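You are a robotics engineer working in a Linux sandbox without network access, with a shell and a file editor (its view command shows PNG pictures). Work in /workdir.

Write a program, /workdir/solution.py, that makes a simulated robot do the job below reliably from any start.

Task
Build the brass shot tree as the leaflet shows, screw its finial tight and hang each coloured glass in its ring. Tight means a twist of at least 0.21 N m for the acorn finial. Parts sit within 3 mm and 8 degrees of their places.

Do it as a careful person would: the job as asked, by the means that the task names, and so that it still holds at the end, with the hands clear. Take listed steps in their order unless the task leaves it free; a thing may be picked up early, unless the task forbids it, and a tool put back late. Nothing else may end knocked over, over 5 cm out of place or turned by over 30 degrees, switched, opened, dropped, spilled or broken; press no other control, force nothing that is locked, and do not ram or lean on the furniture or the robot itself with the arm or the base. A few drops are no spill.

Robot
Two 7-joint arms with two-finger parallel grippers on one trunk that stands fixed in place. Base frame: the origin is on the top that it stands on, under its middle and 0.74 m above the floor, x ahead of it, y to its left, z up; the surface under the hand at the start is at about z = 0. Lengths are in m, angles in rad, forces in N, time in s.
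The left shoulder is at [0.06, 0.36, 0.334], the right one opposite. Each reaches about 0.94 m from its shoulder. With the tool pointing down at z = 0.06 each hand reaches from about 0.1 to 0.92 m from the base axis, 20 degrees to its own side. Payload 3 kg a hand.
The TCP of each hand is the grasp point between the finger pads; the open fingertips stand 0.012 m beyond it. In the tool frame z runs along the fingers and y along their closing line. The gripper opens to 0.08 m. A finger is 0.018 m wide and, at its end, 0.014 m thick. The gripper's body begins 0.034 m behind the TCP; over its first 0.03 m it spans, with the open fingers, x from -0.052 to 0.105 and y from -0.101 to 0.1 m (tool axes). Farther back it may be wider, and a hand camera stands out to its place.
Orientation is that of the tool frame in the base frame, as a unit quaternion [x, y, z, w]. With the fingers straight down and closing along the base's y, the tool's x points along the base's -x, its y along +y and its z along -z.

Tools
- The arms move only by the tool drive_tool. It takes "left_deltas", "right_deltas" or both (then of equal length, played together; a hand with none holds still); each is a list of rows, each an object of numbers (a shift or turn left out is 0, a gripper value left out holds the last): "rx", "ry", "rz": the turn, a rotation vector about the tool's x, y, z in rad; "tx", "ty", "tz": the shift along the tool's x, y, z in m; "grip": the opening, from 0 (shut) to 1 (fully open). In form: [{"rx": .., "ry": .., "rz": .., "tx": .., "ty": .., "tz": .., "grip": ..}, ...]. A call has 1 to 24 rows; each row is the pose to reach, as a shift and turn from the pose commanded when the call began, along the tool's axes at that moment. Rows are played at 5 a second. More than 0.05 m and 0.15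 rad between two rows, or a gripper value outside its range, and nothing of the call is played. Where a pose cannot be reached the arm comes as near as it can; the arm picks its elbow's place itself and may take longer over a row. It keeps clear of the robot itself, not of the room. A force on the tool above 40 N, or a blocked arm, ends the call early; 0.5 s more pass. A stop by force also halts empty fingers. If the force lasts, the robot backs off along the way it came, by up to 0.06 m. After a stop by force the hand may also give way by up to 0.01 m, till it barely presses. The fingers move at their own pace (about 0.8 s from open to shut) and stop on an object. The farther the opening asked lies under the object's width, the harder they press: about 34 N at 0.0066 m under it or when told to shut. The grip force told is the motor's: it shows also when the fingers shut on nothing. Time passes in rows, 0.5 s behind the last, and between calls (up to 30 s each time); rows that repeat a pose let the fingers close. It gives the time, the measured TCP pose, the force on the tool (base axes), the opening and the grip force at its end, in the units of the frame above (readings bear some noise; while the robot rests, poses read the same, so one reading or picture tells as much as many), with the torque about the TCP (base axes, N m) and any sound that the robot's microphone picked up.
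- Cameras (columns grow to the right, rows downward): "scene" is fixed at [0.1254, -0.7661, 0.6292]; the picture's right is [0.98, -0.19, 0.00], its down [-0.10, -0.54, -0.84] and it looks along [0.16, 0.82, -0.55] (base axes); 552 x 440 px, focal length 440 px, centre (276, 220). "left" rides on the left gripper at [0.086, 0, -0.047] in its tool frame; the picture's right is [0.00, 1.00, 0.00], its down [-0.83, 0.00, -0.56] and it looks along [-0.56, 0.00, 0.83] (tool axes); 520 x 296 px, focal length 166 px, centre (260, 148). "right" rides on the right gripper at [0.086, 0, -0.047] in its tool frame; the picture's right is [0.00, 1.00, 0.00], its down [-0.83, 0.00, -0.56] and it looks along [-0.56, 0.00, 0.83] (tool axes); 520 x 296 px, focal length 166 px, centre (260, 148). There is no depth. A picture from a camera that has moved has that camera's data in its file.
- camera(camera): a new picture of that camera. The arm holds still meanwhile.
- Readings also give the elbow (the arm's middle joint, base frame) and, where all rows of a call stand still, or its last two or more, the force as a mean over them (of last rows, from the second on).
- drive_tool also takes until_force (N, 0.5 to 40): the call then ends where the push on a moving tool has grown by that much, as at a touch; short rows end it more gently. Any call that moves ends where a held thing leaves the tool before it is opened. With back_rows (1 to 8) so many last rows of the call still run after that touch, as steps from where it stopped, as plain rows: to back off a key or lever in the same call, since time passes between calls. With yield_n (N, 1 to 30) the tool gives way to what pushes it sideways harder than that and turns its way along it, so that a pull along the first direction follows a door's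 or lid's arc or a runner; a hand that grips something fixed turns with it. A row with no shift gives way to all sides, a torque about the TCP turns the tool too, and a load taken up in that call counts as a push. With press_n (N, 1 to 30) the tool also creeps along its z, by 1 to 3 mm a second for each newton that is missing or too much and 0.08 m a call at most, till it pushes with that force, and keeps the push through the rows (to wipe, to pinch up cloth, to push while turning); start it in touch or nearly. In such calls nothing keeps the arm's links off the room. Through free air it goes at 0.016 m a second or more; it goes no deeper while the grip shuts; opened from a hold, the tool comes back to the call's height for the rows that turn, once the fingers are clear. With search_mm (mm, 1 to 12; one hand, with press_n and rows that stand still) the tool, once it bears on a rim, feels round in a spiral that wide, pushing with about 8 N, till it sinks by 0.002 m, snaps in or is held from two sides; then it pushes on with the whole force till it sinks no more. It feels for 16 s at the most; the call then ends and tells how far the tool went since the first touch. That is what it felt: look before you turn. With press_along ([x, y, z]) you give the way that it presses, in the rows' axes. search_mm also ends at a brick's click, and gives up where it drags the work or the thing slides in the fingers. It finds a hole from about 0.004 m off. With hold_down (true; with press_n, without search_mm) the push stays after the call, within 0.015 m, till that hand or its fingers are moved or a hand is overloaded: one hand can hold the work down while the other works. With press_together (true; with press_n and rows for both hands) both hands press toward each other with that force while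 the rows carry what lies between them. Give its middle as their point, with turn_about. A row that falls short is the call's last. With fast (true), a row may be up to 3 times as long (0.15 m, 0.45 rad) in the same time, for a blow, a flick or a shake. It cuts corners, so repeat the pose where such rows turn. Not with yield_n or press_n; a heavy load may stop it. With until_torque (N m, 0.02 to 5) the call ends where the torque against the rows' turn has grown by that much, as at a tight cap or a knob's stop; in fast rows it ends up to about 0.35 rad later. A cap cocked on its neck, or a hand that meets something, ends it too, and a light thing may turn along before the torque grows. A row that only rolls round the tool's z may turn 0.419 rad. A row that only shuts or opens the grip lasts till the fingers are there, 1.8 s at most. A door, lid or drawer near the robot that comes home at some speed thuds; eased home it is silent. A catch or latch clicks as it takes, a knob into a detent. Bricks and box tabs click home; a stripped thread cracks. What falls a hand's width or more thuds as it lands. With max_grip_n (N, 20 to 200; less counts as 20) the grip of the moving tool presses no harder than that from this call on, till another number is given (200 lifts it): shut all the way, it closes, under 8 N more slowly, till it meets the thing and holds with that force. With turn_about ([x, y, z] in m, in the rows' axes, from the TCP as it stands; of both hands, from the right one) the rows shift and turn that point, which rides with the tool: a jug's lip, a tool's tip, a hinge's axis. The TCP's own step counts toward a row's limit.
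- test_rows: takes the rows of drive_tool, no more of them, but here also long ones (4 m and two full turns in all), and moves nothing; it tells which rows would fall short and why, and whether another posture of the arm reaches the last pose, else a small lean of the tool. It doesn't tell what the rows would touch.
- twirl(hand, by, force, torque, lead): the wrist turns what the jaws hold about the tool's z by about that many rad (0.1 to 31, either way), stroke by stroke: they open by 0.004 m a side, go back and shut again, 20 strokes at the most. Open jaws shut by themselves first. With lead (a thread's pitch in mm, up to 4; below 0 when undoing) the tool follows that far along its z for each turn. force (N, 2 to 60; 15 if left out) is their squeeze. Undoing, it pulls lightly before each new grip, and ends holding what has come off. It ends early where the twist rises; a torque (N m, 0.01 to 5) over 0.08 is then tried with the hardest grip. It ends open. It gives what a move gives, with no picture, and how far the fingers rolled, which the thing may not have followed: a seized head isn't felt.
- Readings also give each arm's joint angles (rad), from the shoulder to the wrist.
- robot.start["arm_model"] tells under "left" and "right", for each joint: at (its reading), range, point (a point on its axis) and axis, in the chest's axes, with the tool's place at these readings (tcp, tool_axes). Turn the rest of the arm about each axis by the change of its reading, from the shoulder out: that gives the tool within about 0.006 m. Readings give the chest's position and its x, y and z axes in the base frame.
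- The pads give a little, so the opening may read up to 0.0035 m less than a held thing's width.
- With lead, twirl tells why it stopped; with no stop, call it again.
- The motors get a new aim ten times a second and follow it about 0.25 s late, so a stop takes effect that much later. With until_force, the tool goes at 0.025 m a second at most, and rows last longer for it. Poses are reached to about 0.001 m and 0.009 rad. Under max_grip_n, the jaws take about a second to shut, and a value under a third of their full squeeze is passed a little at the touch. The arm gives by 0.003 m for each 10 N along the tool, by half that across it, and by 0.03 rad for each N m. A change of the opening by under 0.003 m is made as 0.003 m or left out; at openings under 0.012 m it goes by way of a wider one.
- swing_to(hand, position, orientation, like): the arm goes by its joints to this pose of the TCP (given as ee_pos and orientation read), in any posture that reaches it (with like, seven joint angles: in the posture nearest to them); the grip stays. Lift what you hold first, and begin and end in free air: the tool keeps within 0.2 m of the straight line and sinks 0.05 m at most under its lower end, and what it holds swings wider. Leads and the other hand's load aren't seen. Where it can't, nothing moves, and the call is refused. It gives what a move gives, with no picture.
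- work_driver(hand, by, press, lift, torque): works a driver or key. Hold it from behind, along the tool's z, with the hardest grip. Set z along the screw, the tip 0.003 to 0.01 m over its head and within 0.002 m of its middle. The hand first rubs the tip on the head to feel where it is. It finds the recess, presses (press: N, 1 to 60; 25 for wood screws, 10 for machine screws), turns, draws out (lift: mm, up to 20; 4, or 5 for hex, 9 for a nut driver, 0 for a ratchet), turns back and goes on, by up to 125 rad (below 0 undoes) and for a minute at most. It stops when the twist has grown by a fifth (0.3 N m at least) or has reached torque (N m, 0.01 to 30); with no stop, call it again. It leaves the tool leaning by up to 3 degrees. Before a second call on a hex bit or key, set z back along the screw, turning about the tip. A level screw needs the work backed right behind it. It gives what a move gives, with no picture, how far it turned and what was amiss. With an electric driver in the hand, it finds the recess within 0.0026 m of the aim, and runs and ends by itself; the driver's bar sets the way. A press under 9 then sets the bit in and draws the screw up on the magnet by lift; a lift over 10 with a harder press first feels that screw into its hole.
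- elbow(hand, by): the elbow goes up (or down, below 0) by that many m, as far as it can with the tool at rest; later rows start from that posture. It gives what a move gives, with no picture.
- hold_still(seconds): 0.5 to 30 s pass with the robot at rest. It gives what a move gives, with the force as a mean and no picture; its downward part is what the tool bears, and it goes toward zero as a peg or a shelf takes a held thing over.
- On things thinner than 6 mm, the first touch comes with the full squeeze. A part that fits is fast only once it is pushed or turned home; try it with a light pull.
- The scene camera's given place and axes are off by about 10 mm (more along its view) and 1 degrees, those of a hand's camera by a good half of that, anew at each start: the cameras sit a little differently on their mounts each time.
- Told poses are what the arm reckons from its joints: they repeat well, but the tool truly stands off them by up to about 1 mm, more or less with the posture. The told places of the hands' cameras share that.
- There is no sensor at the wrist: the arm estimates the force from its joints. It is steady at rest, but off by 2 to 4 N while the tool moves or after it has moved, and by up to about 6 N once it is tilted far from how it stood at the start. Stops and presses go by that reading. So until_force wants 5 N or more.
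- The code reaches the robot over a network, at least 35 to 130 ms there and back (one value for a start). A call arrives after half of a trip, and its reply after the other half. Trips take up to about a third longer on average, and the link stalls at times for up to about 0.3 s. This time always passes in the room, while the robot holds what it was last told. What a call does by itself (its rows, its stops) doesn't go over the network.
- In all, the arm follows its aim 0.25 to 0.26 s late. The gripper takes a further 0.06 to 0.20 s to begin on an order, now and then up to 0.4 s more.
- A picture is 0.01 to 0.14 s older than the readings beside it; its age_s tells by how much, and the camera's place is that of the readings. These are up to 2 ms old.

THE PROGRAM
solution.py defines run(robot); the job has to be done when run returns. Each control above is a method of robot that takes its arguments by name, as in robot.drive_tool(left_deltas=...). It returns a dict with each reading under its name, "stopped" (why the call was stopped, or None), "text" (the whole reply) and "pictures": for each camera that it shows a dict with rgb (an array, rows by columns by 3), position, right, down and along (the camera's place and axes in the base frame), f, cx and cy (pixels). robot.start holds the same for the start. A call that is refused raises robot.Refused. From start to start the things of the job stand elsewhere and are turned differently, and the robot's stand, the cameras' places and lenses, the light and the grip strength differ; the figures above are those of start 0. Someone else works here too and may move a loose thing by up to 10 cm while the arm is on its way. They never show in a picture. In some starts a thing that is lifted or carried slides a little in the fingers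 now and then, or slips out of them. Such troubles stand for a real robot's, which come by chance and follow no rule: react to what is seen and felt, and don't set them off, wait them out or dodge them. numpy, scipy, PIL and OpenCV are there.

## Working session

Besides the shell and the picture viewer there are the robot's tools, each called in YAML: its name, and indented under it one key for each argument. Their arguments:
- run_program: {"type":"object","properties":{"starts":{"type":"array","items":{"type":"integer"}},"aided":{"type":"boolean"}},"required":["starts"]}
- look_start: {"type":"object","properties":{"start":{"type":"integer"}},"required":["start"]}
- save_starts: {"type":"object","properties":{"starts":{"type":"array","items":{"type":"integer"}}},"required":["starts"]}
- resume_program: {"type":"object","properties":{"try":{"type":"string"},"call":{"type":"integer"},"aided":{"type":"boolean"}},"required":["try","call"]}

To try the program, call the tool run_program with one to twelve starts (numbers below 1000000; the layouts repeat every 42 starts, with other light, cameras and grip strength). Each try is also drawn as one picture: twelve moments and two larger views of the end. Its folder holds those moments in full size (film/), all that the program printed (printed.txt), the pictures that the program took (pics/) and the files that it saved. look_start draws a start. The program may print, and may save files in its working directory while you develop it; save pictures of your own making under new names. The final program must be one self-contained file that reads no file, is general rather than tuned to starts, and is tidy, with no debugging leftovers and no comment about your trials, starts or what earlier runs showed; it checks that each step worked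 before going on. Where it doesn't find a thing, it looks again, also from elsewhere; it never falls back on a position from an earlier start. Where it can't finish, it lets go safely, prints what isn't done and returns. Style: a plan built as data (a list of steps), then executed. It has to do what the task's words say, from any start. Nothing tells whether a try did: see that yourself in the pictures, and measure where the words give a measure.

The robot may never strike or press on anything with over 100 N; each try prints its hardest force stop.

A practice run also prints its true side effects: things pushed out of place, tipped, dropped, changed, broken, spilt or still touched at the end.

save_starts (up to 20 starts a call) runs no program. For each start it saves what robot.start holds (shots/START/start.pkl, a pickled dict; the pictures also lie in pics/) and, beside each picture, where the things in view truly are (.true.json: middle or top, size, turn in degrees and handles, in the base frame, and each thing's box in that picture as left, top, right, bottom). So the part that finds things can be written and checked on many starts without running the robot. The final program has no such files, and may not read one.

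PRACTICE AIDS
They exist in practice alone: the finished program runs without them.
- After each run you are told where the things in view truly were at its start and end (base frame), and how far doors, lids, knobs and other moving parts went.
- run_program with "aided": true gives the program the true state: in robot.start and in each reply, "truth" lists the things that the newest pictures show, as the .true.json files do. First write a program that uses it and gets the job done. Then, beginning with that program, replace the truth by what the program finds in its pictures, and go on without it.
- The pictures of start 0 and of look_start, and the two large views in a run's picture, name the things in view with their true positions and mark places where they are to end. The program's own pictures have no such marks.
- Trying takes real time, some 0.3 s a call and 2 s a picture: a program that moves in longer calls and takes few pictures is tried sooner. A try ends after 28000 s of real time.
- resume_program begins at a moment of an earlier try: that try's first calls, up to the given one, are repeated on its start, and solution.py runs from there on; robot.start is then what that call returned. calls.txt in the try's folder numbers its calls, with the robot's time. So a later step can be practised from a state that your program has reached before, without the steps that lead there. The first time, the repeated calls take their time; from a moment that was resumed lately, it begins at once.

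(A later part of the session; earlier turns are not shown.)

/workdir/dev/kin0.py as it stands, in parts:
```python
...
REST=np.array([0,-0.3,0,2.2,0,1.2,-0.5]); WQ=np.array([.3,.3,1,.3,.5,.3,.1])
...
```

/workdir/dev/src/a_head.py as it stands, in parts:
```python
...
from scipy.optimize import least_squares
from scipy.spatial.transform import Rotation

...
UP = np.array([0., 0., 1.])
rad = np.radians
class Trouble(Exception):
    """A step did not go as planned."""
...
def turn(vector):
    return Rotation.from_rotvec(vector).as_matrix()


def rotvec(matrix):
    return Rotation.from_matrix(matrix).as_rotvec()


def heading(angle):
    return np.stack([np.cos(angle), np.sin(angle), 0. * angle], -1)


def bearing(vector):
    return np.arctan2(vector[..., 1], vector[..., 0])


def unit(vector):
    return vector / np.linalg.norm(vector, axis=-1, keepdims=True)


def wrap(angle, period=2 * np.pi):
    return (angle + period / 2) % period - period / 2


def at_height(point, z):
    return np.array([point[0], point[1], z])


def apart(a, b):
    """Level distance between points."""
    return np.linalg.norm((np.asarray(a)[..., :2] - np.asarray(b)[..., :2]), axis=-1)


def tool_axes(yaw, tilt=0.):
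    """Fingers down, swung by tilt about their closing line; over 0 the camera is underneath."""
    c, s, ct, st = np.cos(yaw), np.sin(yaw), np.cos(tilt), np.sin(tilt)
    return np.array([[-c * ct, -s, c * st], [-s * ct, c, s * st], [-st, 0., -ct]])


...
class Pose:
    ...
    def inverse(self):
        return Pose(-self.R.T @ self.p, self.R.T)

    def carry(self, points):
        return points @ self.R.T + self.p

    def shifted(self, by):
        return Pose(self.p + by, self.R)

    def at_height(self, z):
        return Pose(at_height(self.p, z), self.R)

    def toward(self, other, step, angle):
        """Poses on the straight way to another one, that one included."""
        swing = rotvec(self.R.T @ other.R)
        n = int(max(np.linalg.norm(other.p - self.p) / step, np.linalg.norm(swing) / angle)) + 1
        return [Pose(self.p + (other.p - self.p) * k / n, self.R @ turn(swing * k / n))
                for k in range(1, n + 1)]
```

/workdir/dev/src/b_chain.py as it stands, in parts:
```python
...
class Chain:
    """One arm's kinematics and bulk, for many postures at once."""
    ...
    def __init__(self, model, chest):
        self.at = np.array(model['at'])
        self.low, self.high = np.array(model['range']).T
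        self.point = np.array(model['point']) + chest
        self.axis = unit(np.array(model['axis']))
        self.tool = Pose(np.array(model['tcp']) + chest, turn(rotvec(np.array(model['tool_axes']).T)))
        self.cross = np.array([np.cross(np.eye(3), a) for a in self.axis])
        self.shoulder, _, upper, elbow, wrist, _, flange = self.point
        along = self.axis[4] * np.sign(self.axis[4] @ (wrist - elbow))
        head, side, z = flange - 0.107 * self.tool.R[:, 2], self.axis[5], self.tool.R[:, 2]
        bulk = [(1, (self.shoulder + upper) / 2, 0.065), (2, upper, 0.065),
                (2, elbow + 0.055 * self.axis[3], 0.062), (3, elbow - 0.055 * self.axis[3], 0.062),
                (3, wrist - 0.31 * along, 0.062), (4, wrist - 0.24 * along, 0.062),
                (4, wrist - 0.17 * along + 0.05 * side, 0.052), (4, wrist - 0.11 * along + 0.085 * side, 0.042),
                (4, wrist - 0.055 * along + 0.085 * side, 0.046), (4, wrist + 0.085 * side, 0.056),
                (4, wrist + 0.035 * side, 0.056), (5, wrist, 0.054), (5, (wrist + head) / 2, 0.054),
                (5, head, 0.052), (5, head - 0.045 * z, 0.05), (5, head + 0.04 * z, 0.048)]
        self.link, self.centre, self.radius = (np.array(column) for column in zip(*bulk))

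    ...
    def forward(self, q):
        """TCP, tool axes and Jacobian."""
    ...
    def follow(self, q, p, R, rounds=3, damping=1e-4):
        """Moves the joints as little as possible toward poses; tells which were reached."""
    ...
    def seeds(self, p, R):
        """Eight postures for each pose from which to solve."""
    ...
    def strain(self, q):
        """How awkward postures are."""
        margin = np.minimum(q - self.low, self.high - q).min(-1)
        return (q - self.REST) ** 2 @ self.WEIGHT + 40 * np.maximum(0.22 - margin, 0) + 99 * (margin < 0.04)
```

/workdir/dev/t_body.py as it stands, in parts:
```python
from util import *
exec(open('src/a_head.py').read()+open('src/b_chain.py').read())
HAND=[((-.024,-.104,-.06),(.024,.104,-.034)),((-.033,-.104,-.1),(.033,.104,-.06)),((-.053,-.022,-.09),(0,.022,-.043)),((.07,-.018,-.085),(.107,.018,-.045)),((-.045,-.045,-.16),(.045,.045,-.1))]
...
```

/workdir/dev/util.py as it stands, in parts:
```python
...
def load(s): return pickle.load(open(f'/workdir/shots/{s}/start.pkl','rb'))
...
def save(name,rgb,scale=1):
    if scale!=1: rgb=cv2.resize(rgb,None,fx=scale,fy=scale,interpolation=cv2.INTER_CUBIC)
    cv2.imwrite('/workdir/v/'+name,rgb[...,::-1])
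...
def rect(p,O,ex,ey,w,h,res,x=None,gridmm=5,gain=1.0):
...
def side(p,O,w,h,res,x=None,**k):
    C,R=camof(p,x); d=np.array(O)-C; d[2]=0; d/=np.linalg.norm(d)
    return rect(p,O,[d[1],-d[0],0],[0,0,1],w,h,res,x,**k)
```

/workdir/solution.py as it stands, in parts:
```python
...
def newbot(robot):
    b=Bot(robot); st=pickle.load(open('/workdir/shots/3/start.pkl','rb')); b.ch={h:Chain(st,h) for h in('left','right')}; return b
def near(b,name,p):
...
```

View /workdir/v/a.png

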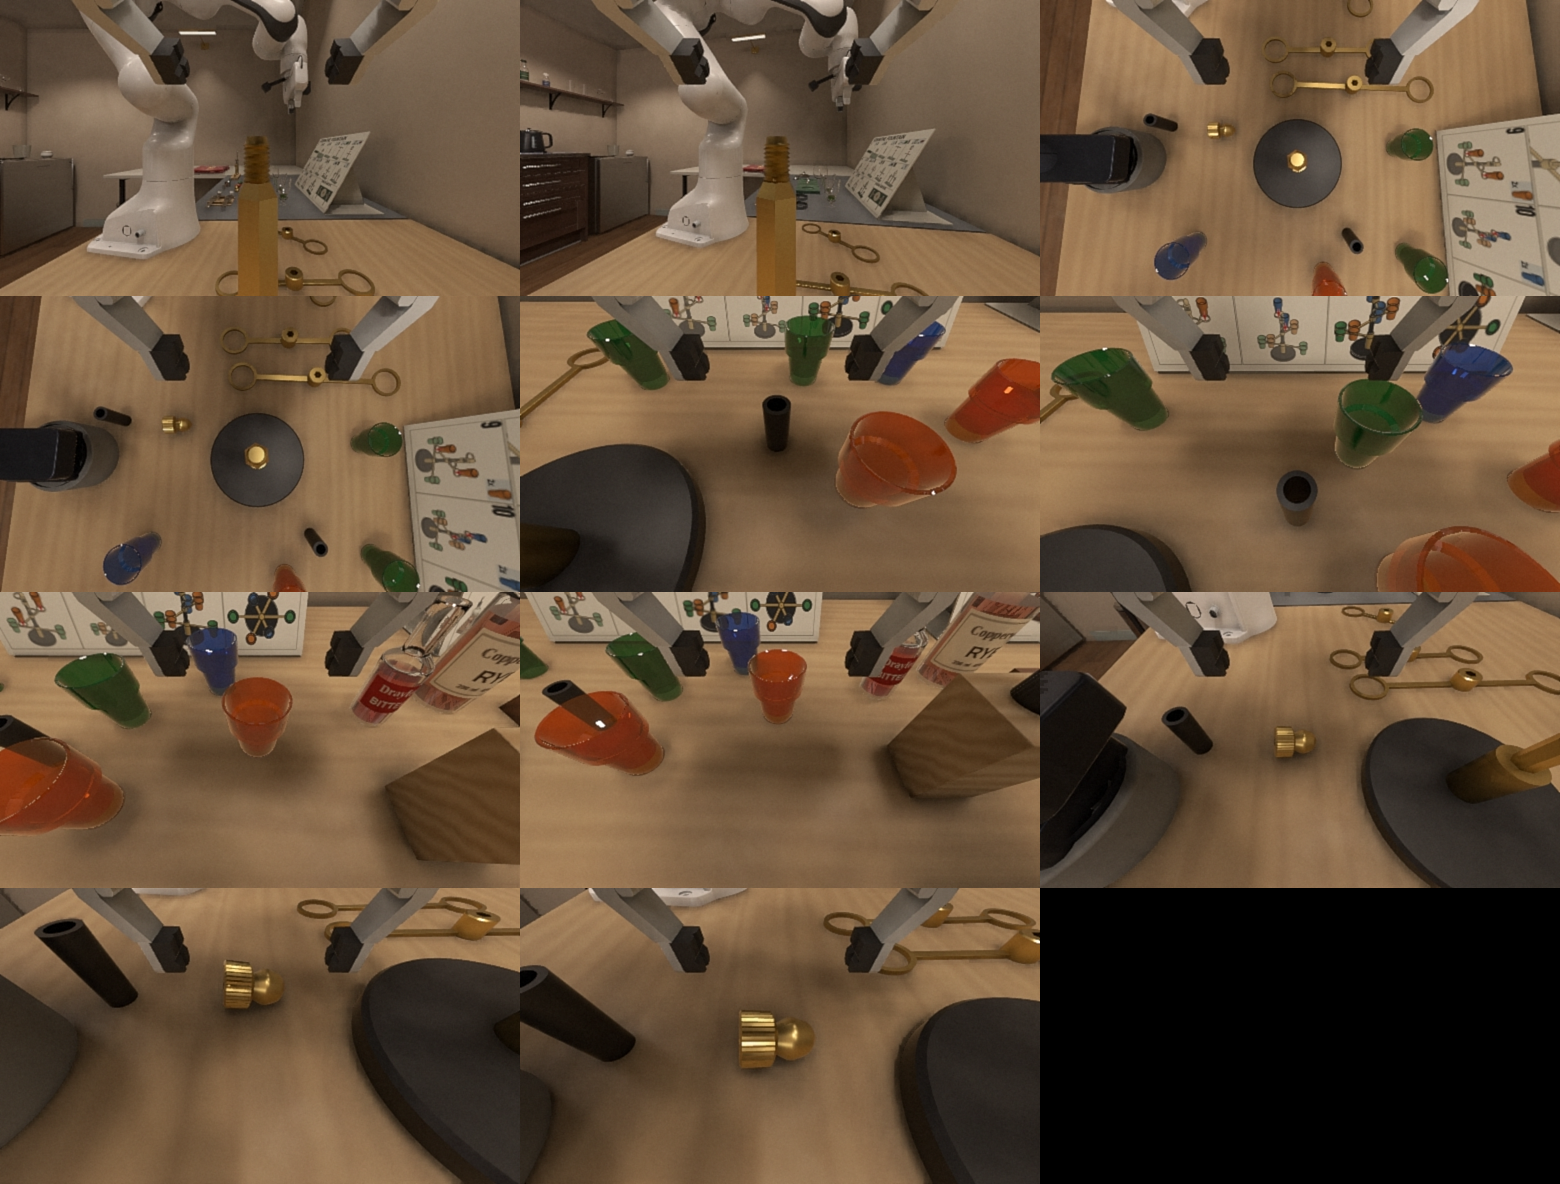

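```bash
cd /workdir/dev; python3 - <<'EOF'
from util import *
L=pickle.load(open('../runs/006_start3/log.pkl','rb')); P=[r['pictures'][c] if 'pictures' in r else r for t,c,r in L]
x=[-0.0003,-0.0025,0.0027,0,-0.012,0.003]
ims=[side(P[16],[0.377,-0.305,0],(-.035,.035),(-.02,.085),0.0002,x,gain=1.4),
side(P[13],[0.459,-0.157,0],(-.035,.035),(-.02,.085),0.0002,x,gain=1.4),
rect(P[19],[0.151,0.05,0.012],[1,0,0],[0,.83,.56],(-.03,.03),(-.025,.025),0.00012,x,gain=1.4),
side(P[6],[0.279,-0.005,0.2],(-.015,.015),(-.02,.025),0.0001,x,gain=1.8)]
save('a.png',np.hstack([np.pad(i,((0,530-i.shape[0]),(0,4),(0,0))) for i in ims]))
EOF
```

```text
(no output)
```

View /workdir/v/a.png

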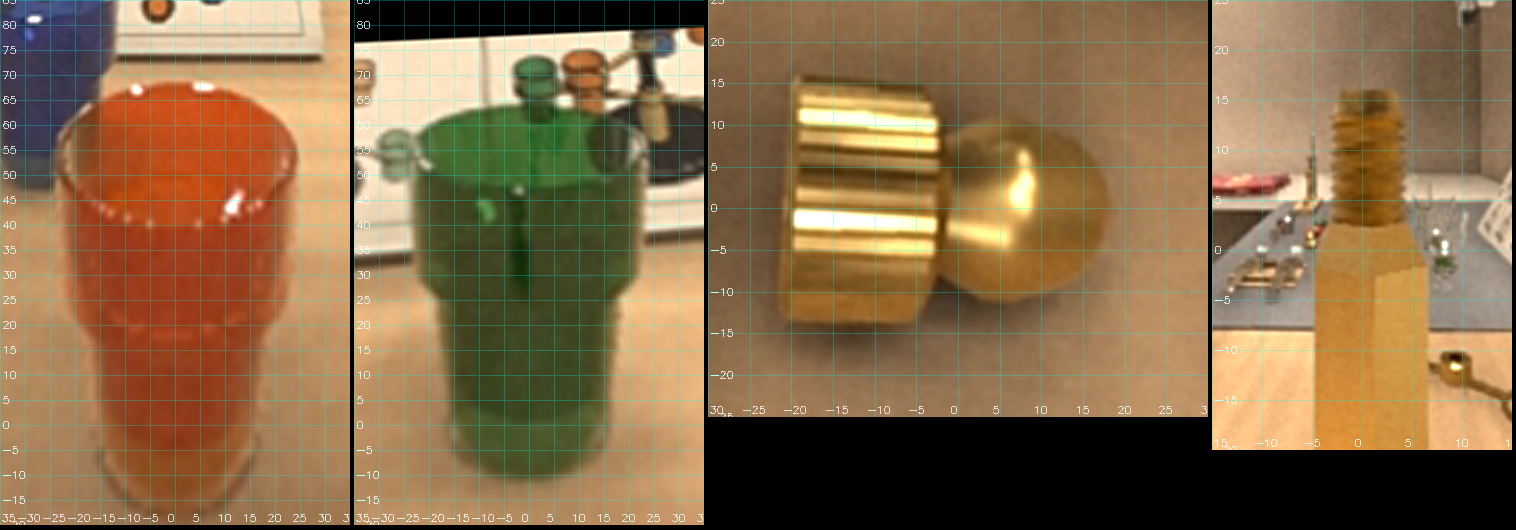

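```bash
cd /workdir/dev/src; python3 - <<'EOF'
s=open('b_chain.py').read()
s=s.replace("(4, wrist - 0.17 * along + 0.05 * side, 0.052), (4, wrist - 0.11 * along + 0.085 * side, 0.042),","(4, wrist - 0.18 * along + 0.05 * side, 0.06), (4, wrist - 0.11 * along + 0.085 * side, 0.044),")
s=s.replace("(3, wrist - 0.31 * along, 0.062), (4, wrist - 0.24 * along, 0.062),","(3, wrist - 0.31 * along, 0.064), (4, wrist - 0.24 * along, 0.066),")
open('b_chain.py','w').write(s)
s=open('a_head.py').read()
s=s.replace("from scipy.spatial.transform","from scipy.spatial import cKDTree\nfrom scipy.spatial.transform")
open('a_head.py','w').write(s)
EOF
cat > c_things.py <<'EOF'


# -------------------------------------------------------------------- things

REACH = {'long arm': 0.1265, 'medium arm': 0.0975, 'short arm': 0.0685}    # hub to a ring's middle
COLOURS = ('green glass', 'orange glass', 'blue glass')
RING_OUT, RING_IN, BAR_HALF, PLATE = 0.0245, 0.0195, 0.004, 0.004
DISC_RADIUS, DISC_TOP, COLLAR_TOP, HEX_TOP, STUD_FOOT, STUD_TOP = 0.075, 0.014, 0.058, 0.198, 0.202, 0.216
HEX_CORNER, STUD_RADIUS = 0.00635, 0.0035
GLASS_STEP = 0.029                                                          # its foot hangs so far under a ring's top
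PROFILES = {                                                                # (radius, height) of what is round
    'hub': [(0.014, 0.), (0.014, 0.018)],
    'sleeve': [(0.01, 0.), (0.01, 0.046)],
    'glass': [(0.0155, 0.), (0.018, 0.028), (0.022, 0.032), (0.0238, 0.058)],
    'finial': [(0.014, 0.), (0.014, 0.016), (0.008, 0.019), (0.0105, 0.024), (0.011, 0.028),
               (0.0095, 0.034), (0.006, 0.039), (0.001, 0.041)],
    'stand': [(DISC_RADIUS, 0.), (DISC_RADIUS, DISC_TOP)]}


def circle(radius, z=0., x=0., step=0.008):
    n = max(6, int(2 * np.pi * radius / step))
    return radius * heading(np.arange(n) * 2 * np.pi / n) + [x, 0., z]


def segment(a, b, step=0.008):
    return np.linspace(a, b, int(np.linalg.norm(np.subtract(b, a)) / step) + 2)


def padded(points, radius):
    """Points as balls: rows of x, y, z and radius."""
    return np.column_stack([points, np.full(len(points), radius)])


@dataclass(eq=False)
class Thing:
    """Its frame lies in the middle of its underside, z along its axis, x along an arm's bar."""
    kind: str
    pose: Pose
    placed: bool = False

    @property
    def shape(self):
        return 'hub' if self.kind in REACH else 'glass' if self.kind in COLOURS else self.kind

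    @property
    def profile(self):
        return np.array(PROFILES[self.shape])

    @property
    def height(self):
        return self.profile[-1, 1]

    @property
    def middle(self):
        return self.pose.p + self.pose.R[:, 2] * self.height / 2

    @property
    def yaw(self):
        return bearing(self.pose.R[:, 0])

    @property
    def upright(self):
        return self.pose.R[2, 2] > 0.9

    def radius_at(self, z):
        return np.interp(z, self.profile[:, 1], self.profile[:, 0])

    def skin(self):
        """Points all over it, in its own frame."""
        levels = np.linspace(0, self.height, int(self.height / 0.012) + 2)
        points = [circle(self.radius_at(z), z, step=0.01) for z in levels]
        if self.kind in REACH:
            reach = REACH[self.kind]
            points += [circle(RING_OUT, PLATE / 2, side * reach) for side in (1, -1)]
            points += [segment([RING_OUT - reach, y, PLATE / 2], [reach - RING_OUT, y, PLATE / 2], 0.012)
                       for y in (BAR_HALF, -BAR_HALF)]
        if self.kind == 'stand':
            points += [circle(r, DISC_TOP, step=0.016) for r in (0.035, 0.055)]
            points += [circle(0.013, z) for z in (0.03, 0.045, COLLAR_TOP)]
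            points += [circle(HEX_CORNER, z) for z in np.linspace(0.07, HEX_TOP, 10)]
            points += [circle(STUD_RADIUS, STUD_TOP)]
        return np.concatenate(points)

    def balls(self):
        return padded(self.pose.carry(self.skin()), 0.001)


def standing(point, yaw=0., z=0.):
    return Pose(at_height(point, z), turn(UP * yaw))


def lying(thing, point, direction):
    """A round thing on its side with its middle over a point and its top toward a bearing."""
    radius, z = thing.profile.T
    slope = max((radius[k] - radius[j]) / (z[k] - z[j]) for j in range(len(z)) for k in range(len(z))
                if z[j] < thing.height / 2 < z[k] and z[k] - z[j] > 0.01 and (j == 0 or thing.kind == 'finial'))
    slope = -0.2 if thing.kind == 'finial' else slope
    R = turn(UP * direction) @ turn([0, np.pi / 2 - np.arctan(slope), 0])
    foot = at_height(point, 0.) - R[:, 2] * thing.height / 2
    return Pose(at_height(foot, (radius * abs(R[2, 0]) - z * R[2, 2]).max()), R)


def leaflet_balls(pose, width=0.42):
    """A leaflet leans back from its lower edge, along which its frame's y lies."""
    across, up = np.meshgrid(np.linspace(0.018 - width / 2, width / 2 - 0.018, 16), np.linspace(0, 0.29, 12))
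    face = np.stack([0.5 * up + 0.017, across, 0.866 * up - 0.01], -1).reshape(-1, 3)
    return padded(pose.carry(face), 0.023)


def trunk_balls(shoulders):
    """The robot's own fixed parts: the pole with its foot and plate, and the arms' feet."""
    parts = [padded(segment([0., 0., 0.1], [-0.19, 0., 0.9], 0.02), 0.024),
             padded(np.array([[0., 0., 0.], [0., 0., 0.025], [0., 0., 0.05]]), 0.056)]
    parts += [padded(segment([-0.11, y, 0.083], [0.066, y, 0.083], 0.014), 0.017) for y in (-0.016, 0., 0.016)]
    for shoulder in shoulders:
        parts += [padded(segment(at_height(shoulder, 0.), at_height(shoulder, 0.1), 0.04), 0.085),
                  padded(segment(at_height(shoulder, 0.15), at_height(shoulder, 0.25), 0.04), 0.072),
                  padded(shoulder[None], 0.135)]
        parts += [padded(np.array([at_height(shoulder, 0.02) + [x, y, 0.] for x in (-0.1, -0.05, 0.)]), 0.065)
                  for y in (-0.04, 0.04)]
    return np.concatenate(parts)
EOF
cat > d_plan.py <<'EOF'


# ------------------------------------------------------- clearance and reach

SAFE_Z = 0.35          # the TCP swings at this height, over all that stands about
TIGHT, ROOMY = 0.005, 0.025
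HAND_BOXES = [         # tool frame, lowest and highest corner
    [(-0.024, -0.104, -0.06), (0.024, 0.104, -0.034)], [(-0.033, -0.104, -0.12), (0.033, 0.104, -0.06)],
    [(-0.053, -0.022, -0.09), (0., 0.022, -0.043)], [(0.07, -0.018, -0.085), (0.107, 0.018, -0.045)],
    [(0., -0.012, -0.11), (0.09, 0.012, -0.07)], [(-0.045, -0.045, -0.17), (0.045, 0.045, -0.1)],
    [(0., 0., -0.15), (0.075, 0.08, -0.105)]]


def hand_boxes(gap):
    fingers = [[(-0.009, -gap / 2 - 0.015, -0.012), (0.009, gap / 2 + 0.015, 0.012)],
               [(-0.011, -gap / 2 - 0.027, -0.034), (0.011, gap / 2 + 0.027, -0.008)]]
    return np.array(fingers + HAND_BOXES, np.float32)


@dataclass
class Space:
    """What a hand has to keep clear of: balls, the table and the wall ahead."""
    balls: np.ndarray
    wall: float

    def around(self, points, distance):
        low, high = points.min(0) - distance, points.max(0) + distance
        centre, radius = self.balls[:, :3], self.balls[:, 3:]
        return self.balls[((centre + radius > low) & (centre - radius < high)).all(1)].astype(np.float32)

    def hand_room(self, p, R, gap):
        """Clearance of the hand in each pose; the fingertips may come down to the table."""
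        boxes = hand_boxes(gap)
        corners = np.array([c for box in boxes[1:] for c in product(*box.T)]) @ R.transpose(0, 2, 1) + p[:, None]
        room = np.minimum(corners[..., 2].min(1), self.wall - corners[..., 0].max(1)).clip(None, ROOMY)
        centre = p - 0.07 * R[:, :, 2]
        for i in np.flatnonzero(room > 0).reshape(-1, 1):
            pass
        balls = self.around(centre, 0.16)
        for start in range(0, len(p) if len(balls) else 0, 256):
            chunk = slice(start, start + 256)
            local = ((balls[:, :3] - p[chunk, None]) @ R[chunk]).astype(np.float32)
            margin = balls[:, 3:] + ROOMY
            pose, ball = np.nonzero(((local + margin > boxes[:, 0].min(0)) & (local - margin < boxes[:, 1].max(0))).all(2))
            near = local[pose, ball][:, None]
            outside = np.maximum(np.maximum(boxes[:, 0] - near, near - boxes[:, 1]), 0)
            np.minimum.at(room, pose + start, np.sqrt((outside ** 2).sum(2).min(1)) - balls[ball, 3])
        return room

    def load_room(self, p, R, load):
        """Clearance of a held thing, given as points in the tool frame."""
        points = load @ R.transpose(0, 2, 1) + p[:, None]
        balls = self.around(points.reshape(-1, 3), ROOMY)
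        room = np.full(len(p), ROOMY)
        for radius in np.unique(balls[:, 3]):
            distance = cKDTree(balls[balls[:, 3] == radius, :3]).query(points, distance_upper_bound=radius + ROOMY)[0]
            room = np.minimum(room, distance.min(1) - radius)
        return room

    def arm_room(self, chain, q):
        centre, radius = chain.balls(q)[:, 1:], chain.radius[1:]
        room = np.minimum(centre[..., 2] - radius, self.wall - centre[..., 0] - radius).min(1).clip(None, ROOMY)
        for size in np.unique(self.balls[:, 3]):
            tree = cKDTree(self.balls[self.balls[:, 3] == size, :3])
            distance = tree.query(centre, distance_upper_bound=size + radius.max() + ROOMY)[0]
            room = np.minimum(room, (distance - radius).min(1) - size)
        return room


@dataclass
class Way:
    """A hand's way between the swinging height and a goal, given from the goal outward."""
    goal: Pose
    cost: float = 0.
    out: tuple = ()                # corners on the way out, as shifts from the goal
    load: np.ndarray = None        # points of a held thing, in the tool frame
    note: object = None
    hand: object = None
    posture: np.ndarray = None     # at the entry

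    def corners(self):
        poses = [self.goal] + [self.goal.shifted(shift) for shift in self.out]
        return poses + [poses[-1].at_height(max(SAFE_Z, poses[-1].p[2] + 0.01))]

    def samples(self, n=12):
        corners = np.array([pose.p for pose in self.corners()])
        length = np.r_[0, np.cumsum(np.linalg.norm(np.diff(corners, axis=0), axis=1))]
        return np.stack([np.interp(np.linspace(0, 1, n) ** 1.4 * length[-1], length, c) for c in corners.T], 1)


def crowding(room):
    return np.where(room < TIGHT, np.inf, 12 * (1 - room / ROOMY) ** 2)


def clear_ways(ways, space, gap):
    """Those ways on which the hand and its load touch nothing, with the cost of a tight squeeze added."""
    if ways:
        room = space.hand_room(np.array([w.goal.p for w in ways]), np.array([w.goal.R for w in ways]), gap)
        ways = [way for way, free in zip(ways, room) if free >= TIGHT]
    if not ways:
        return []
    p = np.array([way.samples() for way in ways])
    R = np.repeat([way.goal.R for way in ways], p.shape[1], 0)
    room = space.hand_room(p.reshape(-1, 3), R, gap).reshape(p.shape[:2]).min(1)
    return [replace(way, cost=way.cost + cost) for way, cost in zip(ways, crowding(room)) if cost < np.inf]


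def reachable_ways(ways, hand, space):
    """Those ways that the arm can follow, each with its best posture and the cost of that added."""
    if not ways:
        return []
    chain = hand.chain
    p, R = np.array([way.samples() for way in ways]), np.array([way.goal.R for way in ways])
    q = chain.seeds(p[:, 0], R).reshape(-1, 7)
    index = np.repeat(np.arange(len(ways)), len(q) // len(ways))
    cost = np.zeros(len(q))
    for k in range(p.shape[1]):
        q, reached = chain.follow(q, p[index, k], R[index], *((3, 1e-4) if k else (22, 2e-3)))
        cost = np.maximum(cost, chain.strain(q) + crowding(space.arm_room(chain, q) - 0.004))
        keep = reached & (cost < 60)
        q, index, cost = q[keep], index[keep], cost[keep]
        if not len(q):
            return []
    best = [np.where(index == i, cost, np.inf).argmin() for i in np.unique(index)]
    return [replace(ways[index[k]], cost=ways[index[k]].cost + cost[k], hand=hand, posture=q[k]) for k in best]


def load_fits(way, space):
    if way.load is None:
        return True
    p = way.samples()
    return space.load_room(p, np.repeat(way.goal.R[None], len(p), 0), way.load).min() > 0.002


def best_ways(ways, hands, space, gap, batch=48):
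    """Yields the ways that work, roughly the cheapest first; space(hand) tells what is about."""
    ways = sorted(ways, key=lambda way: way.cost)
    spaces = [space(hand) for hand in hands]
    found = []
    for start in range(0, len(ways), batch):
        for hand, about in zip(hands, spaces):
            found += reachable_ways(clear_ways(ways[start:start + batch], about, gap), hand, about)
        found.sort(key=lambda way: way.cost)
        bound = ways[start + batch].cost + 3 if start + batch < len(ways) else np.inf
        while found and found[0].cost <= bound:
            way = found.pop(0)
            if load_fits(way, spaces[hands.index(way.hand)]):
                yield way
EOF
python3 - <<'EOF'
s=open('d_plan.py').read()
s=s.replace("""        centre = p - 0.07 * R[:, :, 2]
        for i in np.flatnonzero(room > 0).reshape(-1, 1):
            pass
        balls = self.around(centre, 0.16)
""","""        balls = self.around(p - 0.07 * R[:, :, 2], 0.16)
""")
open('d_plan.py','w').write(s)
s=open('c_things.py').read()
a=s.index("    slope = max((radius"); b=s.index("    R = turn(UP * direction)")
s=s[:a]+s[b:]
s=s.replace("np.pi / 2 - np.arctan(slope)","LYING_TILT[thing.shape]")
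s=s.replace("    'stand': [(DISC_RADIUS, 0.), (DISC_RADIUS, DISC_TOP)]}\n","    'stand': [(DISC_RADIUS, 0.), (DISC_RADIUS, DISC_TOP)]}\nLYING_TILT = {'finial': rad(102), 'sleeve': rad(90), 'glass': rad(86)}      # of the axis, on the table\n")
open('c_things.py','w').write(s)
EOF
cat > e_hand.py <<'EOF'


# --------------------------------------------------------------------- hands

class Hand:
    """One arm: its readings and its moves, in the base frame."""

    def __init__(self, robot, name, readings):
        self.robot, self.name, self.readings = robot, name, readings
        self.chain = Chain(readings['arm_model'][name], np.array(readings['chest position']))
        self.mount = np.zeros(6)       # how its camera sits off its told place
        self.thing = None              # what it holds
        self.grip = None               # and the pose of that in the tool frame

    def read(self, what):
        return np.array(self.readings[f'{self.name}_{what}'])

    @property
    def pose(self):
        return Pose(self.read('ee_pos'), Rotation.from_quat(self.read('orientation')).as_matrix())

    @property
    def gap(self):
        return float(self.read('finger_gap'))

    def call(self, control, **arguments):
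        try:
            reply = getattr(self.robot, control)(**arguments)
        except self.robot.Refused as refusal:
            raise Trouble(f'{control} was refused: {refusal}') from None
        self.readings.update(reply)
        return reply

    def rows(self, poses, gap=None):
        rows = []
        for pose in poses:
            delta = self.pose.inverse() @ pose
            rows.append(dict(zip(('tx', 'ty', 'tz', 'rx', 'ry', 'rz'), map(float, (*delta.p, *rotvec(delta.R))))))
            if gap is not None:
                rows[-1]['grip'] = float(gap / 0.08)
        return {self.name + '_deltas': rows}

    def drive(self, *goals, step=0.035, gap=None, rest=0, **options):
        """Goes straight through the goals; tells whether nothing stopped it."""
        poses = [self.pose]
        for goal in goals:
            poses += poses[-1].toward(goal, step, 0.12)
        poses = poses[1:] + poses[-1:] * rest
        for start in range(0, len(poses), 24):
            reply = self.call('drive_tool', **self.rows(poses[start:start + 24], gap), **options)
            if reply['stopped']:
                return False
            if np.linalg.norm(self.pose.p - poses[start:start + 24][-1].p) > 0.008 and 'press_n' not in options:
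                raise Trouble(f'the {self.name} arm fell short')
        return True

    def move(self, *goals, **options):
        if not self.drive(*goals, **options):
            raise Trouble(f'the {self.name} hand met something')

    def feel(self, goal, force=6., step=0.003):
        """Goes slowly till the goal or a touch; tells whether it got there."""
        return self.drive(goal, step=step, until_force=force)

    def settle(self, goal):
        """Takes out what is left of a move's error."""
        for _ in range(2):
            if np.linalg.norm(self.pose.p - goal.p) > 0.0004:
                self.move(goal)

    def jaws(self, gap):
        self.call('drive_tool', **self.rows([self.pose], gap))

    def rise(self):
        if self.pose.p[2] < SAFE_Z - 0.01:
            self.move(self.pose.at_height(SAFE_Z))

    def swing(self, pose, posture):
        self.call('swing_to', hand=self.name, position=pose.p.tolist(), like=posture.tolist(),
                  orientation=Rotation.from_matrix(pose.R).as_quat().tolist())
        if np.linalg.norm(self.pose.p - pose.p) > 0.01:
            raise Trouble(f'the {self.name} arm did not get through its swing')

    def travel(self, pose, posture):
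        """Swings to a pose; where that is refused, by way of a posture between."""
        try:
            self.swing(pose, posture)
        except Trouble:
            between = (self.read('joint angles') + posture) / 2
            between[1:6] = (between[1:6] + self.chain.REST[1:6]) / 2
            p, R, _ = self.chain.forward(between[None])
            self.swing(Pose(at_height(p[0], max(p[0, 2], SAFE_Z + 0.03)), R[0]), between)
            self.swing(pose, posture)

    def can_follow(self, poses):
        return 'fall short' not in self.call('test_rows', **self.rows(poses))['text']

    def balls(self):
        """The room that the arm and hand take as they stand."""
        arm = np.column_stack([self.chain.balls(self.read('joint angles')[None])[0], self.chain.radius])
        hand = [(0., y, z) for y in np.linspace(-0.08, 0.08, 5) for z in (-0.06, -0.095)]
        hand += [(0.088, 0., -0.065), (-0.025, 0., -0.065), (0., 0., -0.14), (0.04, 0.045, -0.13)]
        fingers = [(0., side * (self.gap / 2 + y), z) for side in (1, -1) for y, z in ((0.007, 0.), (0.013, -0.02))]
        return np.concatenate([arm, padded(self.pose.carry(np.array(hand)), 0.045),
                               padded(self.pose.carry(np.array(fingers)), 0.017)])
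EOF
```

```text
(no output)
```

```bash
cd /workdir/dev/src; cat > g_grasp.py <<'EOF'


# ---------------------------------------------------------- grasps and places

OPENING = {'hub': 0.046, 'sleeve': 0.038, 'glass': 0.066, 'finial': 0.046}
TILTS = rad([0, -12, 12, -24, 24, -36, -46])
YAWS = rad(np.arange(0, 360, 15))


def tip_depth(tilt):
    """How far the fingertips reach under the TCP."""
    return 0.012 * abs(np.cos(tilt)) + 0.009 * abs(np.sin(tilt))


def exits(goal, cost, **more):
    """Straight up, or first away to the side on which the hand leans."""
    ways = [Way(goal, cost, **more)]
    lean = -at_height(goal.R[:, 2], 0.)
    if np.linalg.norm(lean) > 0.3:
        ways.append(Way(goal, cost + 8, (0.022 * UP, 0.022 * UP + 0.08 * unit(lean)), **more))
    return ways


def grasps(thing):
    """Ways to take a thing; the closing line stays level and square to its axis."""
    ways = []
    if thing.upright:
        for tilt, yaw in product(TILTS, YAWS):
            cost, z = 8 * tilt ** 2, {'sleeve': 0.043, 'glass': 0.049, 'finial': 0.015}.get(thing.shape)
            if thing.kind in REACH:
                astride = abs(wrap(yaw, np.pi)) < rad(35)
                cost, z = 2 * cost + 2 * (not astride), tip_depth(tilt) + (0.003 if astride else 0.0065)
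            goal = Pose(thing.pose.p + z * UP, tool_axes(thing.yaw * (thing.kind in REACH) + yaw, tilt))
            ways += exits(goal, cost, note=tilt)
        return ways
    along = {'sleeve': 0.034, 'glass': 0.046, 'finial': 0.009}[thing.shape]
    point = thing.pose.p + along * thing.pose.R[:, 2]
    for tilt, flip in product(rad(np.arange(-48, 30, 6)), (0, np.pi)):
        goal = Pose(at_height(point, max(point[2], tip_depth(tilt) + 0.0025)),
                    tool_axes(bearing(thing.pose.R[:, 2]) + flip, tilt))
        ways += exits(goal, 2 * tilt ** 2, note=(tilt, flip))
    return ways


def placings(thing, grip, poses, cost=0., **more):
    """Ways to bring a held thing to one of some poses."""
    load = grip.carry(thing.skin())
    return [Way(pose @ grip.inverse(), cost, load=load, note=pose, **more) for pose in poses]


def any_turn(point, z):
    return [standing(point, yaw, z) for yaw in YAWS]
EOF
cat > h_job0.py <<'EOF'


class Bench:
    """The hands and what is known of the things about them."""

    def __init__(self, robot):
        readings = dict(robot.start)
        self.hands = [Hand(robot, name, readings) for name in HANDS]
        self.trunk = trunk_balls([hand.chain.shoulder for hand in self.hands])
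        self.things, self.clutter, self.wall = [], np.zeros((0, 4)), 0.7
        self.berths = {}
        for hand, side in zip(self.hands, (1, -1)):
            pose = Pose(hand.chain.shoulder + [0.2, 0.38 * side, 0.06], tool_axes(side * rad(40)))
            self.berths[hand] = reachable_ways([Way(pose)], hand, Space(self.trunk, self.wall))[0]

    def other(self, hand):
        return self.hands[hand is self.hands[0]]

    def space(self, without=(), things=None, parked=True):
        """Tells for a hand what it has to keep clear of."""
        balls = [thing.balls() for thing in (self.things if things is None else things) if thing not in without]

        def about(hand):
            extra = [] if parked else [self.other(hand).balls()]
            return Space(np.concatenate([self.trunk, self.clutter, *balls, *extra]), self.wall)
        return about

    def park(self, hand):
        berth = self.berths[hand]
        if np.linalg.norm(hand.pose.p - berth.corners()[-1].p) > 0.02:
            hand.rise()
            hand.travel(berth.corners()[-1], berth.posture)

    def enter(self, way, alone=True):
        """Swings a hand to the entry of a way."""
        if alone:
            self.park(self.other(way.hand))
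        way.hand.rise()
        way.hand.travel(way.corners()[-1], way.posture)

    def choose(self, thing, places, things=None, hands=None, patience=30):
        """The best way to take a thing for which there is also a way to put it down."""
        best, known = (np.inf, None, None), {}
        about = self.space([thing], things)
        for count, way in enumerate(best_ways(grasps(thing), hands or self.hands, about, OPENING[thing.shape])):
            if way.cost + 1 > best[0] or count > patience:
                break
            key = (way.hand, count if thing.kind in REACH else way.note)
            if key not in known:
                known[key] = places(way.hand, way.goal.inverse() @ thing.pose)
            if known[key] and way.cost + known[key].cost < best[0]:
                best = (way.cost + known[key].cost, way, known[key])
        return best
EOF
cd ..; cat > x_truth.py <<'EOF'

import pickle, time
NAMES={'tree stand':'stand','long tree arm':'long arm','medium tree arm':'medium arm','short tree arm':'short arm','spacer sleeve':'sleeve','acorn finial':'finial',
 'green shooter glass':'green glass','orange shooter glass':'orange glass','blue shooter glass':'blue glass'}
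def from_truth(t,direction=0.):
    th=Thing(NAMES[t['name']],Pose(np.zeros(3)))
    if t['tilt']>45: th.pose=lying(th,t['centre'],direction)
    else: th.pose=standing(t['centre'],rad(t['yaw']),t['centre'][2]-t['size'][2]/2)
    return th
LOG=[]
class Spy:
    """logs every call"""
    def __init__(s,robot,start=None):
        s.r=robot; s.Refused=robot.Refused; s.start=dict(start or {}); s.start.update(robot.start); s.state=dict(s.start); s.n=0; s.tag=''; s.quiet=False
    def __getattr__(s,name):
        def f(**k):
            rep=getattr(s.r,name)(**k); s.n+=1; s.state.update(rep)
            if name=='camera':
                LOG.append((s.tag,k['camera'],{a:b for a,b in s.state.items() if a not in('text',)})); s.state['pictures']=None
                if not s.quiet: print(f'    [{s.n}] pic {len(LOG)-1} {k["camera"]} {s.tag}')
            else:
                h=k.get('hand') or ('left' if 'left_deltas' in k else 'right')
                ex=[l for l in rep['text'].split('\n') if not l.startswith(('left_','right_','chest','clock','left joints','right joints'))]
                if name!='test_rows':
                    if not s.quiet or ex: print(f'    [{s.n}] {name[:5]} {h} {rep[h+"_ee_pos"]} F{rep[h+"_contact_force"]} g{rep[h+"_finger_gap"]} t{rep["clock"]}',*[e[:230] for e in ex])
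                elif 'short' in rep['text']: print(f'    [{s.n}] test',rep['text'][:200])
            return rep
        return f
def dump(): pickle.dump(LOG,open('log.pkl','wb'))
def tr(spy,name): return [(t['centre'],t['yaw'],t['tilt']) for t in spy.state['truth'] if name in t['name']]
def desc(w):
    R=w.goal.R; return f"{w.hand.name} p{np.round(w.goal.p,3)} yaw {np.degrees(bearing(R[:,1]))-90:.0f} tilt {np.degrees(np.arctan2(-R[2,0],-R[2,2])):.0f} cost {w.cost:.1f} out {len(w.out)} q{np.round(w.posture,1)}"
EOF
cat > x1.py <<'EOF'

def world3(b,spy):
    st=pickle.load(open('/workdir/shots/3/start.pkl','rb'))
    import json
    T=[]
    for c in ('scene','left','right'):
        for t in json.load(open(f'/workdir/shots/3/pics/000_{c}.true.json'))['things']:
            if t['name'] in NAMES and not any(o['centre']==t['centre'] for o in T): T.append(t)
    b.things=[from_truth(t,rad(-4)) for t in T]
    b.clutter=leaflet_balls(standing([0.5275,-0.16]))
    b.clutter=np.concatenate([b.clutter,padded(segment([.415,-.425,0],[.415,-.425,.09]),0.02),padded(segment([.31,-.435,0],[.31,-.435,.09]),0.035)])
    b.wall=0.72
    get=lambda k:[t for t in b.things if t.kind==k]
    S=get('stand')[0]; S.pose.p[:2]=[0.2786,-0.0053]
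    get('long arm')[0].pose=standing(S.pose.p,S.yaw,0.058); get('medium arm')[0].pose=standing(S.pose.p,S.yaw+rad(60),0.122)
    max(get('sleeve'),key=lambda t:t.pose.p[0]).pose=standing(S.pose.p,0,0.076)
    return get,S
def pick(b,spy,thing,places):
    t=time.time(); c,way,put=b.choose(thing,places); print('choose',thing.kind,round(time.time()-t,2),'s\n  ',desc(way),'\n  ',desc(put))
    h=way.hand; h.jaws(OPENING[thing.shape]); b.enter(way); h.can_follow(way.corners()[-2::-1])
    h.move(*way.corners()[-2:0:-1],way.goal.shifted(0.06*UP)); spy.tag='hover'; h.call('camera',camera=h.name)
    h.move(way.goal); h.settle(way.goal); spy.tag='at'; h.call('camera',camera=h.name); print(tr(spy,thing.kind.split()[0]))
    grip=h.pose.inverse()@thing.pose
    h.jaws(0); spy.tag='held'; h.call('camera',camera=h.name); h.move(*way.corners()[1:]); spy.tag='lifted'; h.call('camera',camera=h.name); print(tr(spy,thing.kind.split()[0]),h.pose.carry(grip.carry(UP*thing.height/2)))
    return h,grip
def main(spy):
    b=Bench(spy); get,S=world3(b,spy)
    for thing,seat,poses in ((min(get('sleeve'),key=lambda t:t.pose.p[0]),0.14,any_turn(S.pose.p,0.146)),(get('short arm')[0],0.186,[standing(S.pose.p,S.yaw+rad(120+k),0.187) for k in (0,180)])):
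        onpost=[t for t in b.things if apart(t.pose.p,S.pose.p)<0.01 and t.kind not in REACH]
        def places(h,grip):
            ways=[replace(w,load=None) for w in placings(thing,grip,poses)]
            return next(best_ways(ways,[h],b.space([thing]+onpost),OPENING[thing.shape]),None)
        h,grip=pick(b,spy,thing,places)
        put=places(h,grip); b.enter(put); top=put.goal.shifted((0.228-put.note.p[2])*UP)
        h.move(top); h.settle(top); spy.tag='above'; h.call('camera',camera=h.name); print(tr(spy,thing.kind.split()[0]))
        h.feel(put.goal); h.jaws(OPENING[thing.shape]); h.rise(); spy.tag='after'; h.call('camera',camera=h.name); print(tr(spy,thing.kind.split()[0]))
        thing.pose=put.note.at_height(seat)
    print('MARK',spy.n)
def run(robot):
    spy=Spy(robot,pickle.load(open('/workdir/shots/3/start.pkl','rb')))
    try: main(spy)
    finally: dump()
EOF
cat > mk.sh <<'EOF'
#!/bin/bash
cd /workdir/dev; cat src/[a-e]_*.py src/g_grasp.py src/h_job0.py x_truth.py "$@" > ../solution.py
EOF
chmod +x mk.sh; ./mk.sh x1.py
cat > t_plan.py <<'EOF'
exec(open('/workdir/solution.py').read())
class R: start=pickle.load(open('/workdir/shots/3/start.pkl','rb')); Refused=Exception
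b=Bench(R); get,S=world3(b,None)
print([desc(w) for w in b.berths.values()])
for th in b.things:
    if th.kind!='stand':
        t=time.time(); w=next(best_ways(grasps(th),b.hands,b.space([th]),OPENING[th.shape]),None); print(th.kind,round(time.time()-t,2),w and desc(w))
EOF
python3 t_plan.py
```

```text
['left p[0.26  0.74  0.394] yaw 40 tilt 0 cost 0.5 out 0 q[-0.7 -0.4 -0.3  2.3 -0.1  1.3 -0.3]', 'right p[ 0.26  -0.74   0.394] yaw -40 tilt 0 cost 0.5 out 0 q[-0.7 -0.4 -0.3  2.3 -0.1  1.3 -0.3]']
long arm 0.13 None
sleeve 0.04 None
green glass 0.35 left p[0.453 0.02  0.049] yaw -135 tilt 0 cost 0.8 out 0 q[ 0.5 -0.1  0.2  2.1  0.   1.1 -1.7]
green glass 0.74 right p[ 0.459 -0.157  0.049] yaw 0 tilt 0 cost 1.2 out 0 q[ 0.4 -0.3  0.   2.4  0.   1.1  0.5]
medium arm 0.05 None
sleeve 0.07 None
orange glass 0.28 left p[ 0.377 -0.305  0.049] yaw -105 tilt 0 cost 1.2 out 0 q[ 1.1  0.6  0.1  1.1 -0.1  1.4 -0.7]
orange glass 0.37 left p[ 0.321 -0.186  0.049] yaw -75 tilt 0 cost 0.9 out 0 q[ 1.   0.2  0.1  1.8 -0.   1.2 -0.2]
short arm 0.41 right p[0.349 0.344 0.015] yaw -236 tilt 0 cost 2.1 out 0 q[ 0.8  0.9  0.8  0.8 -0.6  1.6 -0.8]
blue glass 0.72 right p[ 0.46  -0.262  0.049] yaw 30 tilt 0 cost 0.8 out 0 q[ 0.2 -0.4  0.   2.5  0.   1.1 -0.3]
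blue glass 0.19 left p[ 0.111 -0.136  0.049] yaw -105 tilt 0 cost 1.0 out 0 q[ 1.3 -0.2  0.2  2.2  0.   1.1 -0.4]
finial 0.02 None
```

```bash
cd /workdir/dev; cat > x2.py <<'EOF'

import re
def main(spy):
    b=Bench(spy); h=b.hands[1]; b.park(b.hands[0]); out=[]
    sp=Space(b.trunk,2.)
    rng=np.random.default_rng(0)
    for yaw,tilt in ((180,70),(90,0),(0,0),(45,0),(135,0),(-45,0),(90,30),(180,30),(0,-40)):
        R=tool_axes(rad(yaw),rad(tilt)); w=reachable_ways([Way(Pose(np.array([0.25,-0.02,0.35]),R))],h,sp)
        if not w: print('no',yaw,tilt); continue
        b.enter(w[0]); q0=h.read('joint angles')
        for z,y in product((0.03,0.085,0.15,0.3),(0,0.05,-0.07)):
            a=Pose(np.array([0.25,y,z]),R); c=Pose(np.array([-0.05,y,z]),R)
            poses=[a]+a.toward(c,0.0155,1)
            txt=h.call('test_rows',**h.rows(poses))['text']
            m=re.search(r'\(row (\d+): ([^;]*); short by ([\d.]+)',txt)
            if not m: print(yaw,tilt,z,y,txt[:60]); continue
            k=int(m[1])-1; x=poses[k].p[0]+float(m[3]); q=q0[None]
            for P in h.pose.toward(a,0.03,1)+a.toward(Pose(np.array([x,y,z]),R),0.03,1): q,ok=h.chain.follow(q,P.p[None],R[None])
            global ROOMY; ROOMY=0.2
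            hi=Space(b.trunk+[0,0,1,0],2.); ar=sp.arm_room(h.chain,q)[0]; hr=hi.hand_room(P.p[None]+UP,R[None],0.04)[0]; ROOMY=0.025
            print('P',yaw,tilt,'z',z,'y',y,'x %.3f'%x,m[2][-18:],'hand %.3f arm %.3f'%(hr,ar)); out.append((yaw,tilt,x,y,z,m[2],q[0]))
    pickle.dump(out,open('probe.pkl','wb'))
def run(robot):
    spy=Spy(robot,pickle.load(open('/workdir/shots/3/start.pkl','rb')))
    import io,contextlib
    main(spy)
EOF
./mk.sh x2.py; sed -i "s/elif 'short' in rep\['text'\]: print/elif 0: print/" ../solution.py
```

```text
(no output)
```

resume_program:
  try: "015_start3"
  call: 134
  aided: true

```text
start 3: the program ran to its end; ended at 217 s after 118 calls; force stops 0; side effects: none; picture: runs/016_start3/film.png
truly, at the start (base frame, m): tree stand middle [0.279, -0.005, 0.108], turned -84.0 degrees; long tree arm middle [0.379, 0.133, 0.009], turned -2.0 degrees; spacer sleeve middle [0.056, 0.06, 0.023], turned 155.0 degrees; green shooter glass middle [0.453, 0.02, 0.029], turned -34.0 degrees; green shooter glass middle [0.459, -0.157, 0.029], turned 46.0 degrees; medium tree arm middle [0.335, 0.205, 0.009], turned 0.0 degrees; spacer sleeve middle [0.363, -0.126, 0.023], turned -109.0 degrees; orange shooter glass middle [0.377, -0.305, 0.029], turned -46.0 degrees; orange shooter glass middle [0.321, -0.186, 0.029], turned -157.0 degrees; short tree arm middle [0.349, 0.344, 0.009], turned 139.0 degrees; blue shooter glass middle [0.46, -0.262, 0.029], turned 106.0 degrees; blue shooter glass middle [0.111, -0.136, 0.029], turned 131.0 degrees; acorn finial middle [0.151, 0.05, 0.012], turned 57.0 degrees; shot tree leaflet middle [0.624, -0.16, 0.133], turned -90.0 degrees; absinthe glass middle [0.37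, 0.545, 0.053], turned -90.0 degrees; red dasher bottle middle [0.415, -0.425, 0.05], turned -90.0 degrees
truly, at the end (base frame, m): tree stand middle [0.279, -0.005, 0.108], turned -84.0 degrees; long tree arm middle [0.279, -0.005, 0.067], turned 96.0 degrees; spacer sleeve middle [0.056, 0.06, 0.023], turned 155.0 degrees; green shooter glass middle [0.453, 0.02, 0.029], turned -34.0 degrees; green shooter glass middle [0.459, -0.157, 0.029], turned 46.0 degrees; medium tree arm middle [0.279, -0.005, 0.131], turned -24.0 degrees; spacer sleeve middle [0.278, -0.005, 0.099], turned -75.0 degrees; orange shooter glass middle [0.377, -0.305, 0.029], turned -46.0 degrees; orange shooter glass middle [0.321, -0.186, 0.029], turned -157.0 degrees; short tree arm middle [0.349, 0.344, 0.009], turned 139.0 degrees; blue shooter glass middle [0.46, -0.262, 0.029], turned 106.0 degrees; blue shooter glass middle [0.111, -0.136, 0.029], turned 131.0 degrees; acorn finial middle [0.151, 0.05, 0.012], turned 57.0 degrees; absinthe glass middle [0.37, 0.645, 0.053], turned -90.0 degrees; pewter saucer middle [0.26, 0.645, 0.007], turned -90.0 degrees; absinthe glass middle [0.37, 0.545, 0.053], turned -90.0 degrees
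3 -0.07 every row is in reach
P 90 30 z 0.085 y 0 x 0.110 t the robot's body hand -0.013 arm 0.056
P 90 30 z 0.085 y 0.05 x 0.112 t the robot's body hand -0.011 arm 0.052
P 90 30 z 0.085 y -0.07 x 0.077 t the robot's body hand 0.020 arm -0.012
P 90 30 z 0.15 y 0 x 0.095 t the robot's body hand -0.010 arm 0.035
P 90 30 z 0.15 y 0.05 x 0.097 t the robot's body hand -0.011 arm 0.029
90 30 0.15 -0.07 every row is in reach
P 90 30 z 0.3 y 0 x 0.063 t the robot's body hand -0.008 arm 0.037
P 90 30 z 0.3 y 0.05 x 0.064 t the robot's body hand -0.009 arm 0.002
P 90 30 z 0.3 y -0.07 x 0.161 s at the shoulder) hand 0.027 arm 0.024
    [93] swing right [0.2503, -0.0199, 0.3603] F[1.7, -0.6, 0.1] g0.0402 t208.9
P 180 30 z 0.03 y 0 x 0.063 t the robot's body hand -0.017 arm 0.026
P 180 30 z 0.03 y 0.05 x 0.064 t the robot's body hand -0.016 arm 0.039
P 180 30 z 0.03 y -0.07 x 0.053 t the robot's body hand -0.017 arm 0.020
P 180 30 z 0.085 y 0 x 0.043 t the robot's body hand -0.017 arm 0.015
P 180 30 z 0.085 y 0.05 x 0.045 t the robot's body hand -0.017 arm 0.029
P 180 30 z 0.085 y -0.07 x 0.012 t the robot's body hand -0.013 arm -0.006
P 180 30 z 0.15 y 0 x 0.018 t the robot's body hand -0.009 arm 0.002
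P 180 30 z 0.15 y 0.05 x 0.017 t the robot's body hand -0.004 arm 0.011
P 180 30 z 0.15 y -0.07 x -0.003 t the robot's body hand -0.008 arm 0.010
P 180 30 z 0.3 y 0 x -0.016 t the robot's body hand -0.008 arm 0.013
P 180 30 z 0.3 y 0.05 x -0.017 t the robot's body hand -0.003 arm 0.008
P 180 30 z 0.3 y -0.07 x -0.037 t the robot's body hand -0.005 arm 0.044
    [106] swing right [0.2498, -0.0196, 0.3596] F[1.8, -1.3, -0.3] g0.0402 t215.3
P 0 -40 z 0.03 y 0 x 0.063 t the robot's body hand -0.009 arm 0.063
P 0 -40 z 0.03 y 0.05 x 0.065 t the robot's body hand -0.008 arm 0.069
P 0 -40 z 0.03 y -0.07 x 0.053 t the robot's body hand -0.017 arm 0.059
P 0 -40 z 0.085 y 0 x 0.042 t the robot's body hand -0.017 arm 0.058
P 0 -40 z 0.085 y 0.05 x 0.045 t the robot's body hand -0.017 arm 0.073
P 0 -40 z 0.085 y -0.07 x 0.004 t the robot's body hand -0.016 arm 0.022
P 0 -40 z 0.15 y 0 x 0.028 t the robot's body hand -0.013 arm 0.054
P 0 -40 z 0.15 y 0.05 x 0.017 t the robot's body hand -0.003 arm 0.055
P 0 -40 z 0.15 y -0.07 x -0.011 t the robot's body hand -0.008 arm 0.026
P 0 -40 z 0.3 y 0 x -0.005 t the robot's body hand -0.010 arm 0.056
P 0 -40 z 0.3 y 0.05 x -0.016 t the robot's body hand -0.002 arm 0.048
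P 0 -40 z 0.3 y -0.07 x -0.043 t the robot's body hand -0.004 arm 0.055
```

```bash
cd /workdir/runs/016_start3; grep -v '^    \[' printed.txt | head -80 | sed "s/t the robot's body/B/; s/s at the shoulder)/J/; s/every row is in reach/ok/; s/^P //" | paste - - | column -t -s$'\t'
```

```text
bash: column: command not found
```

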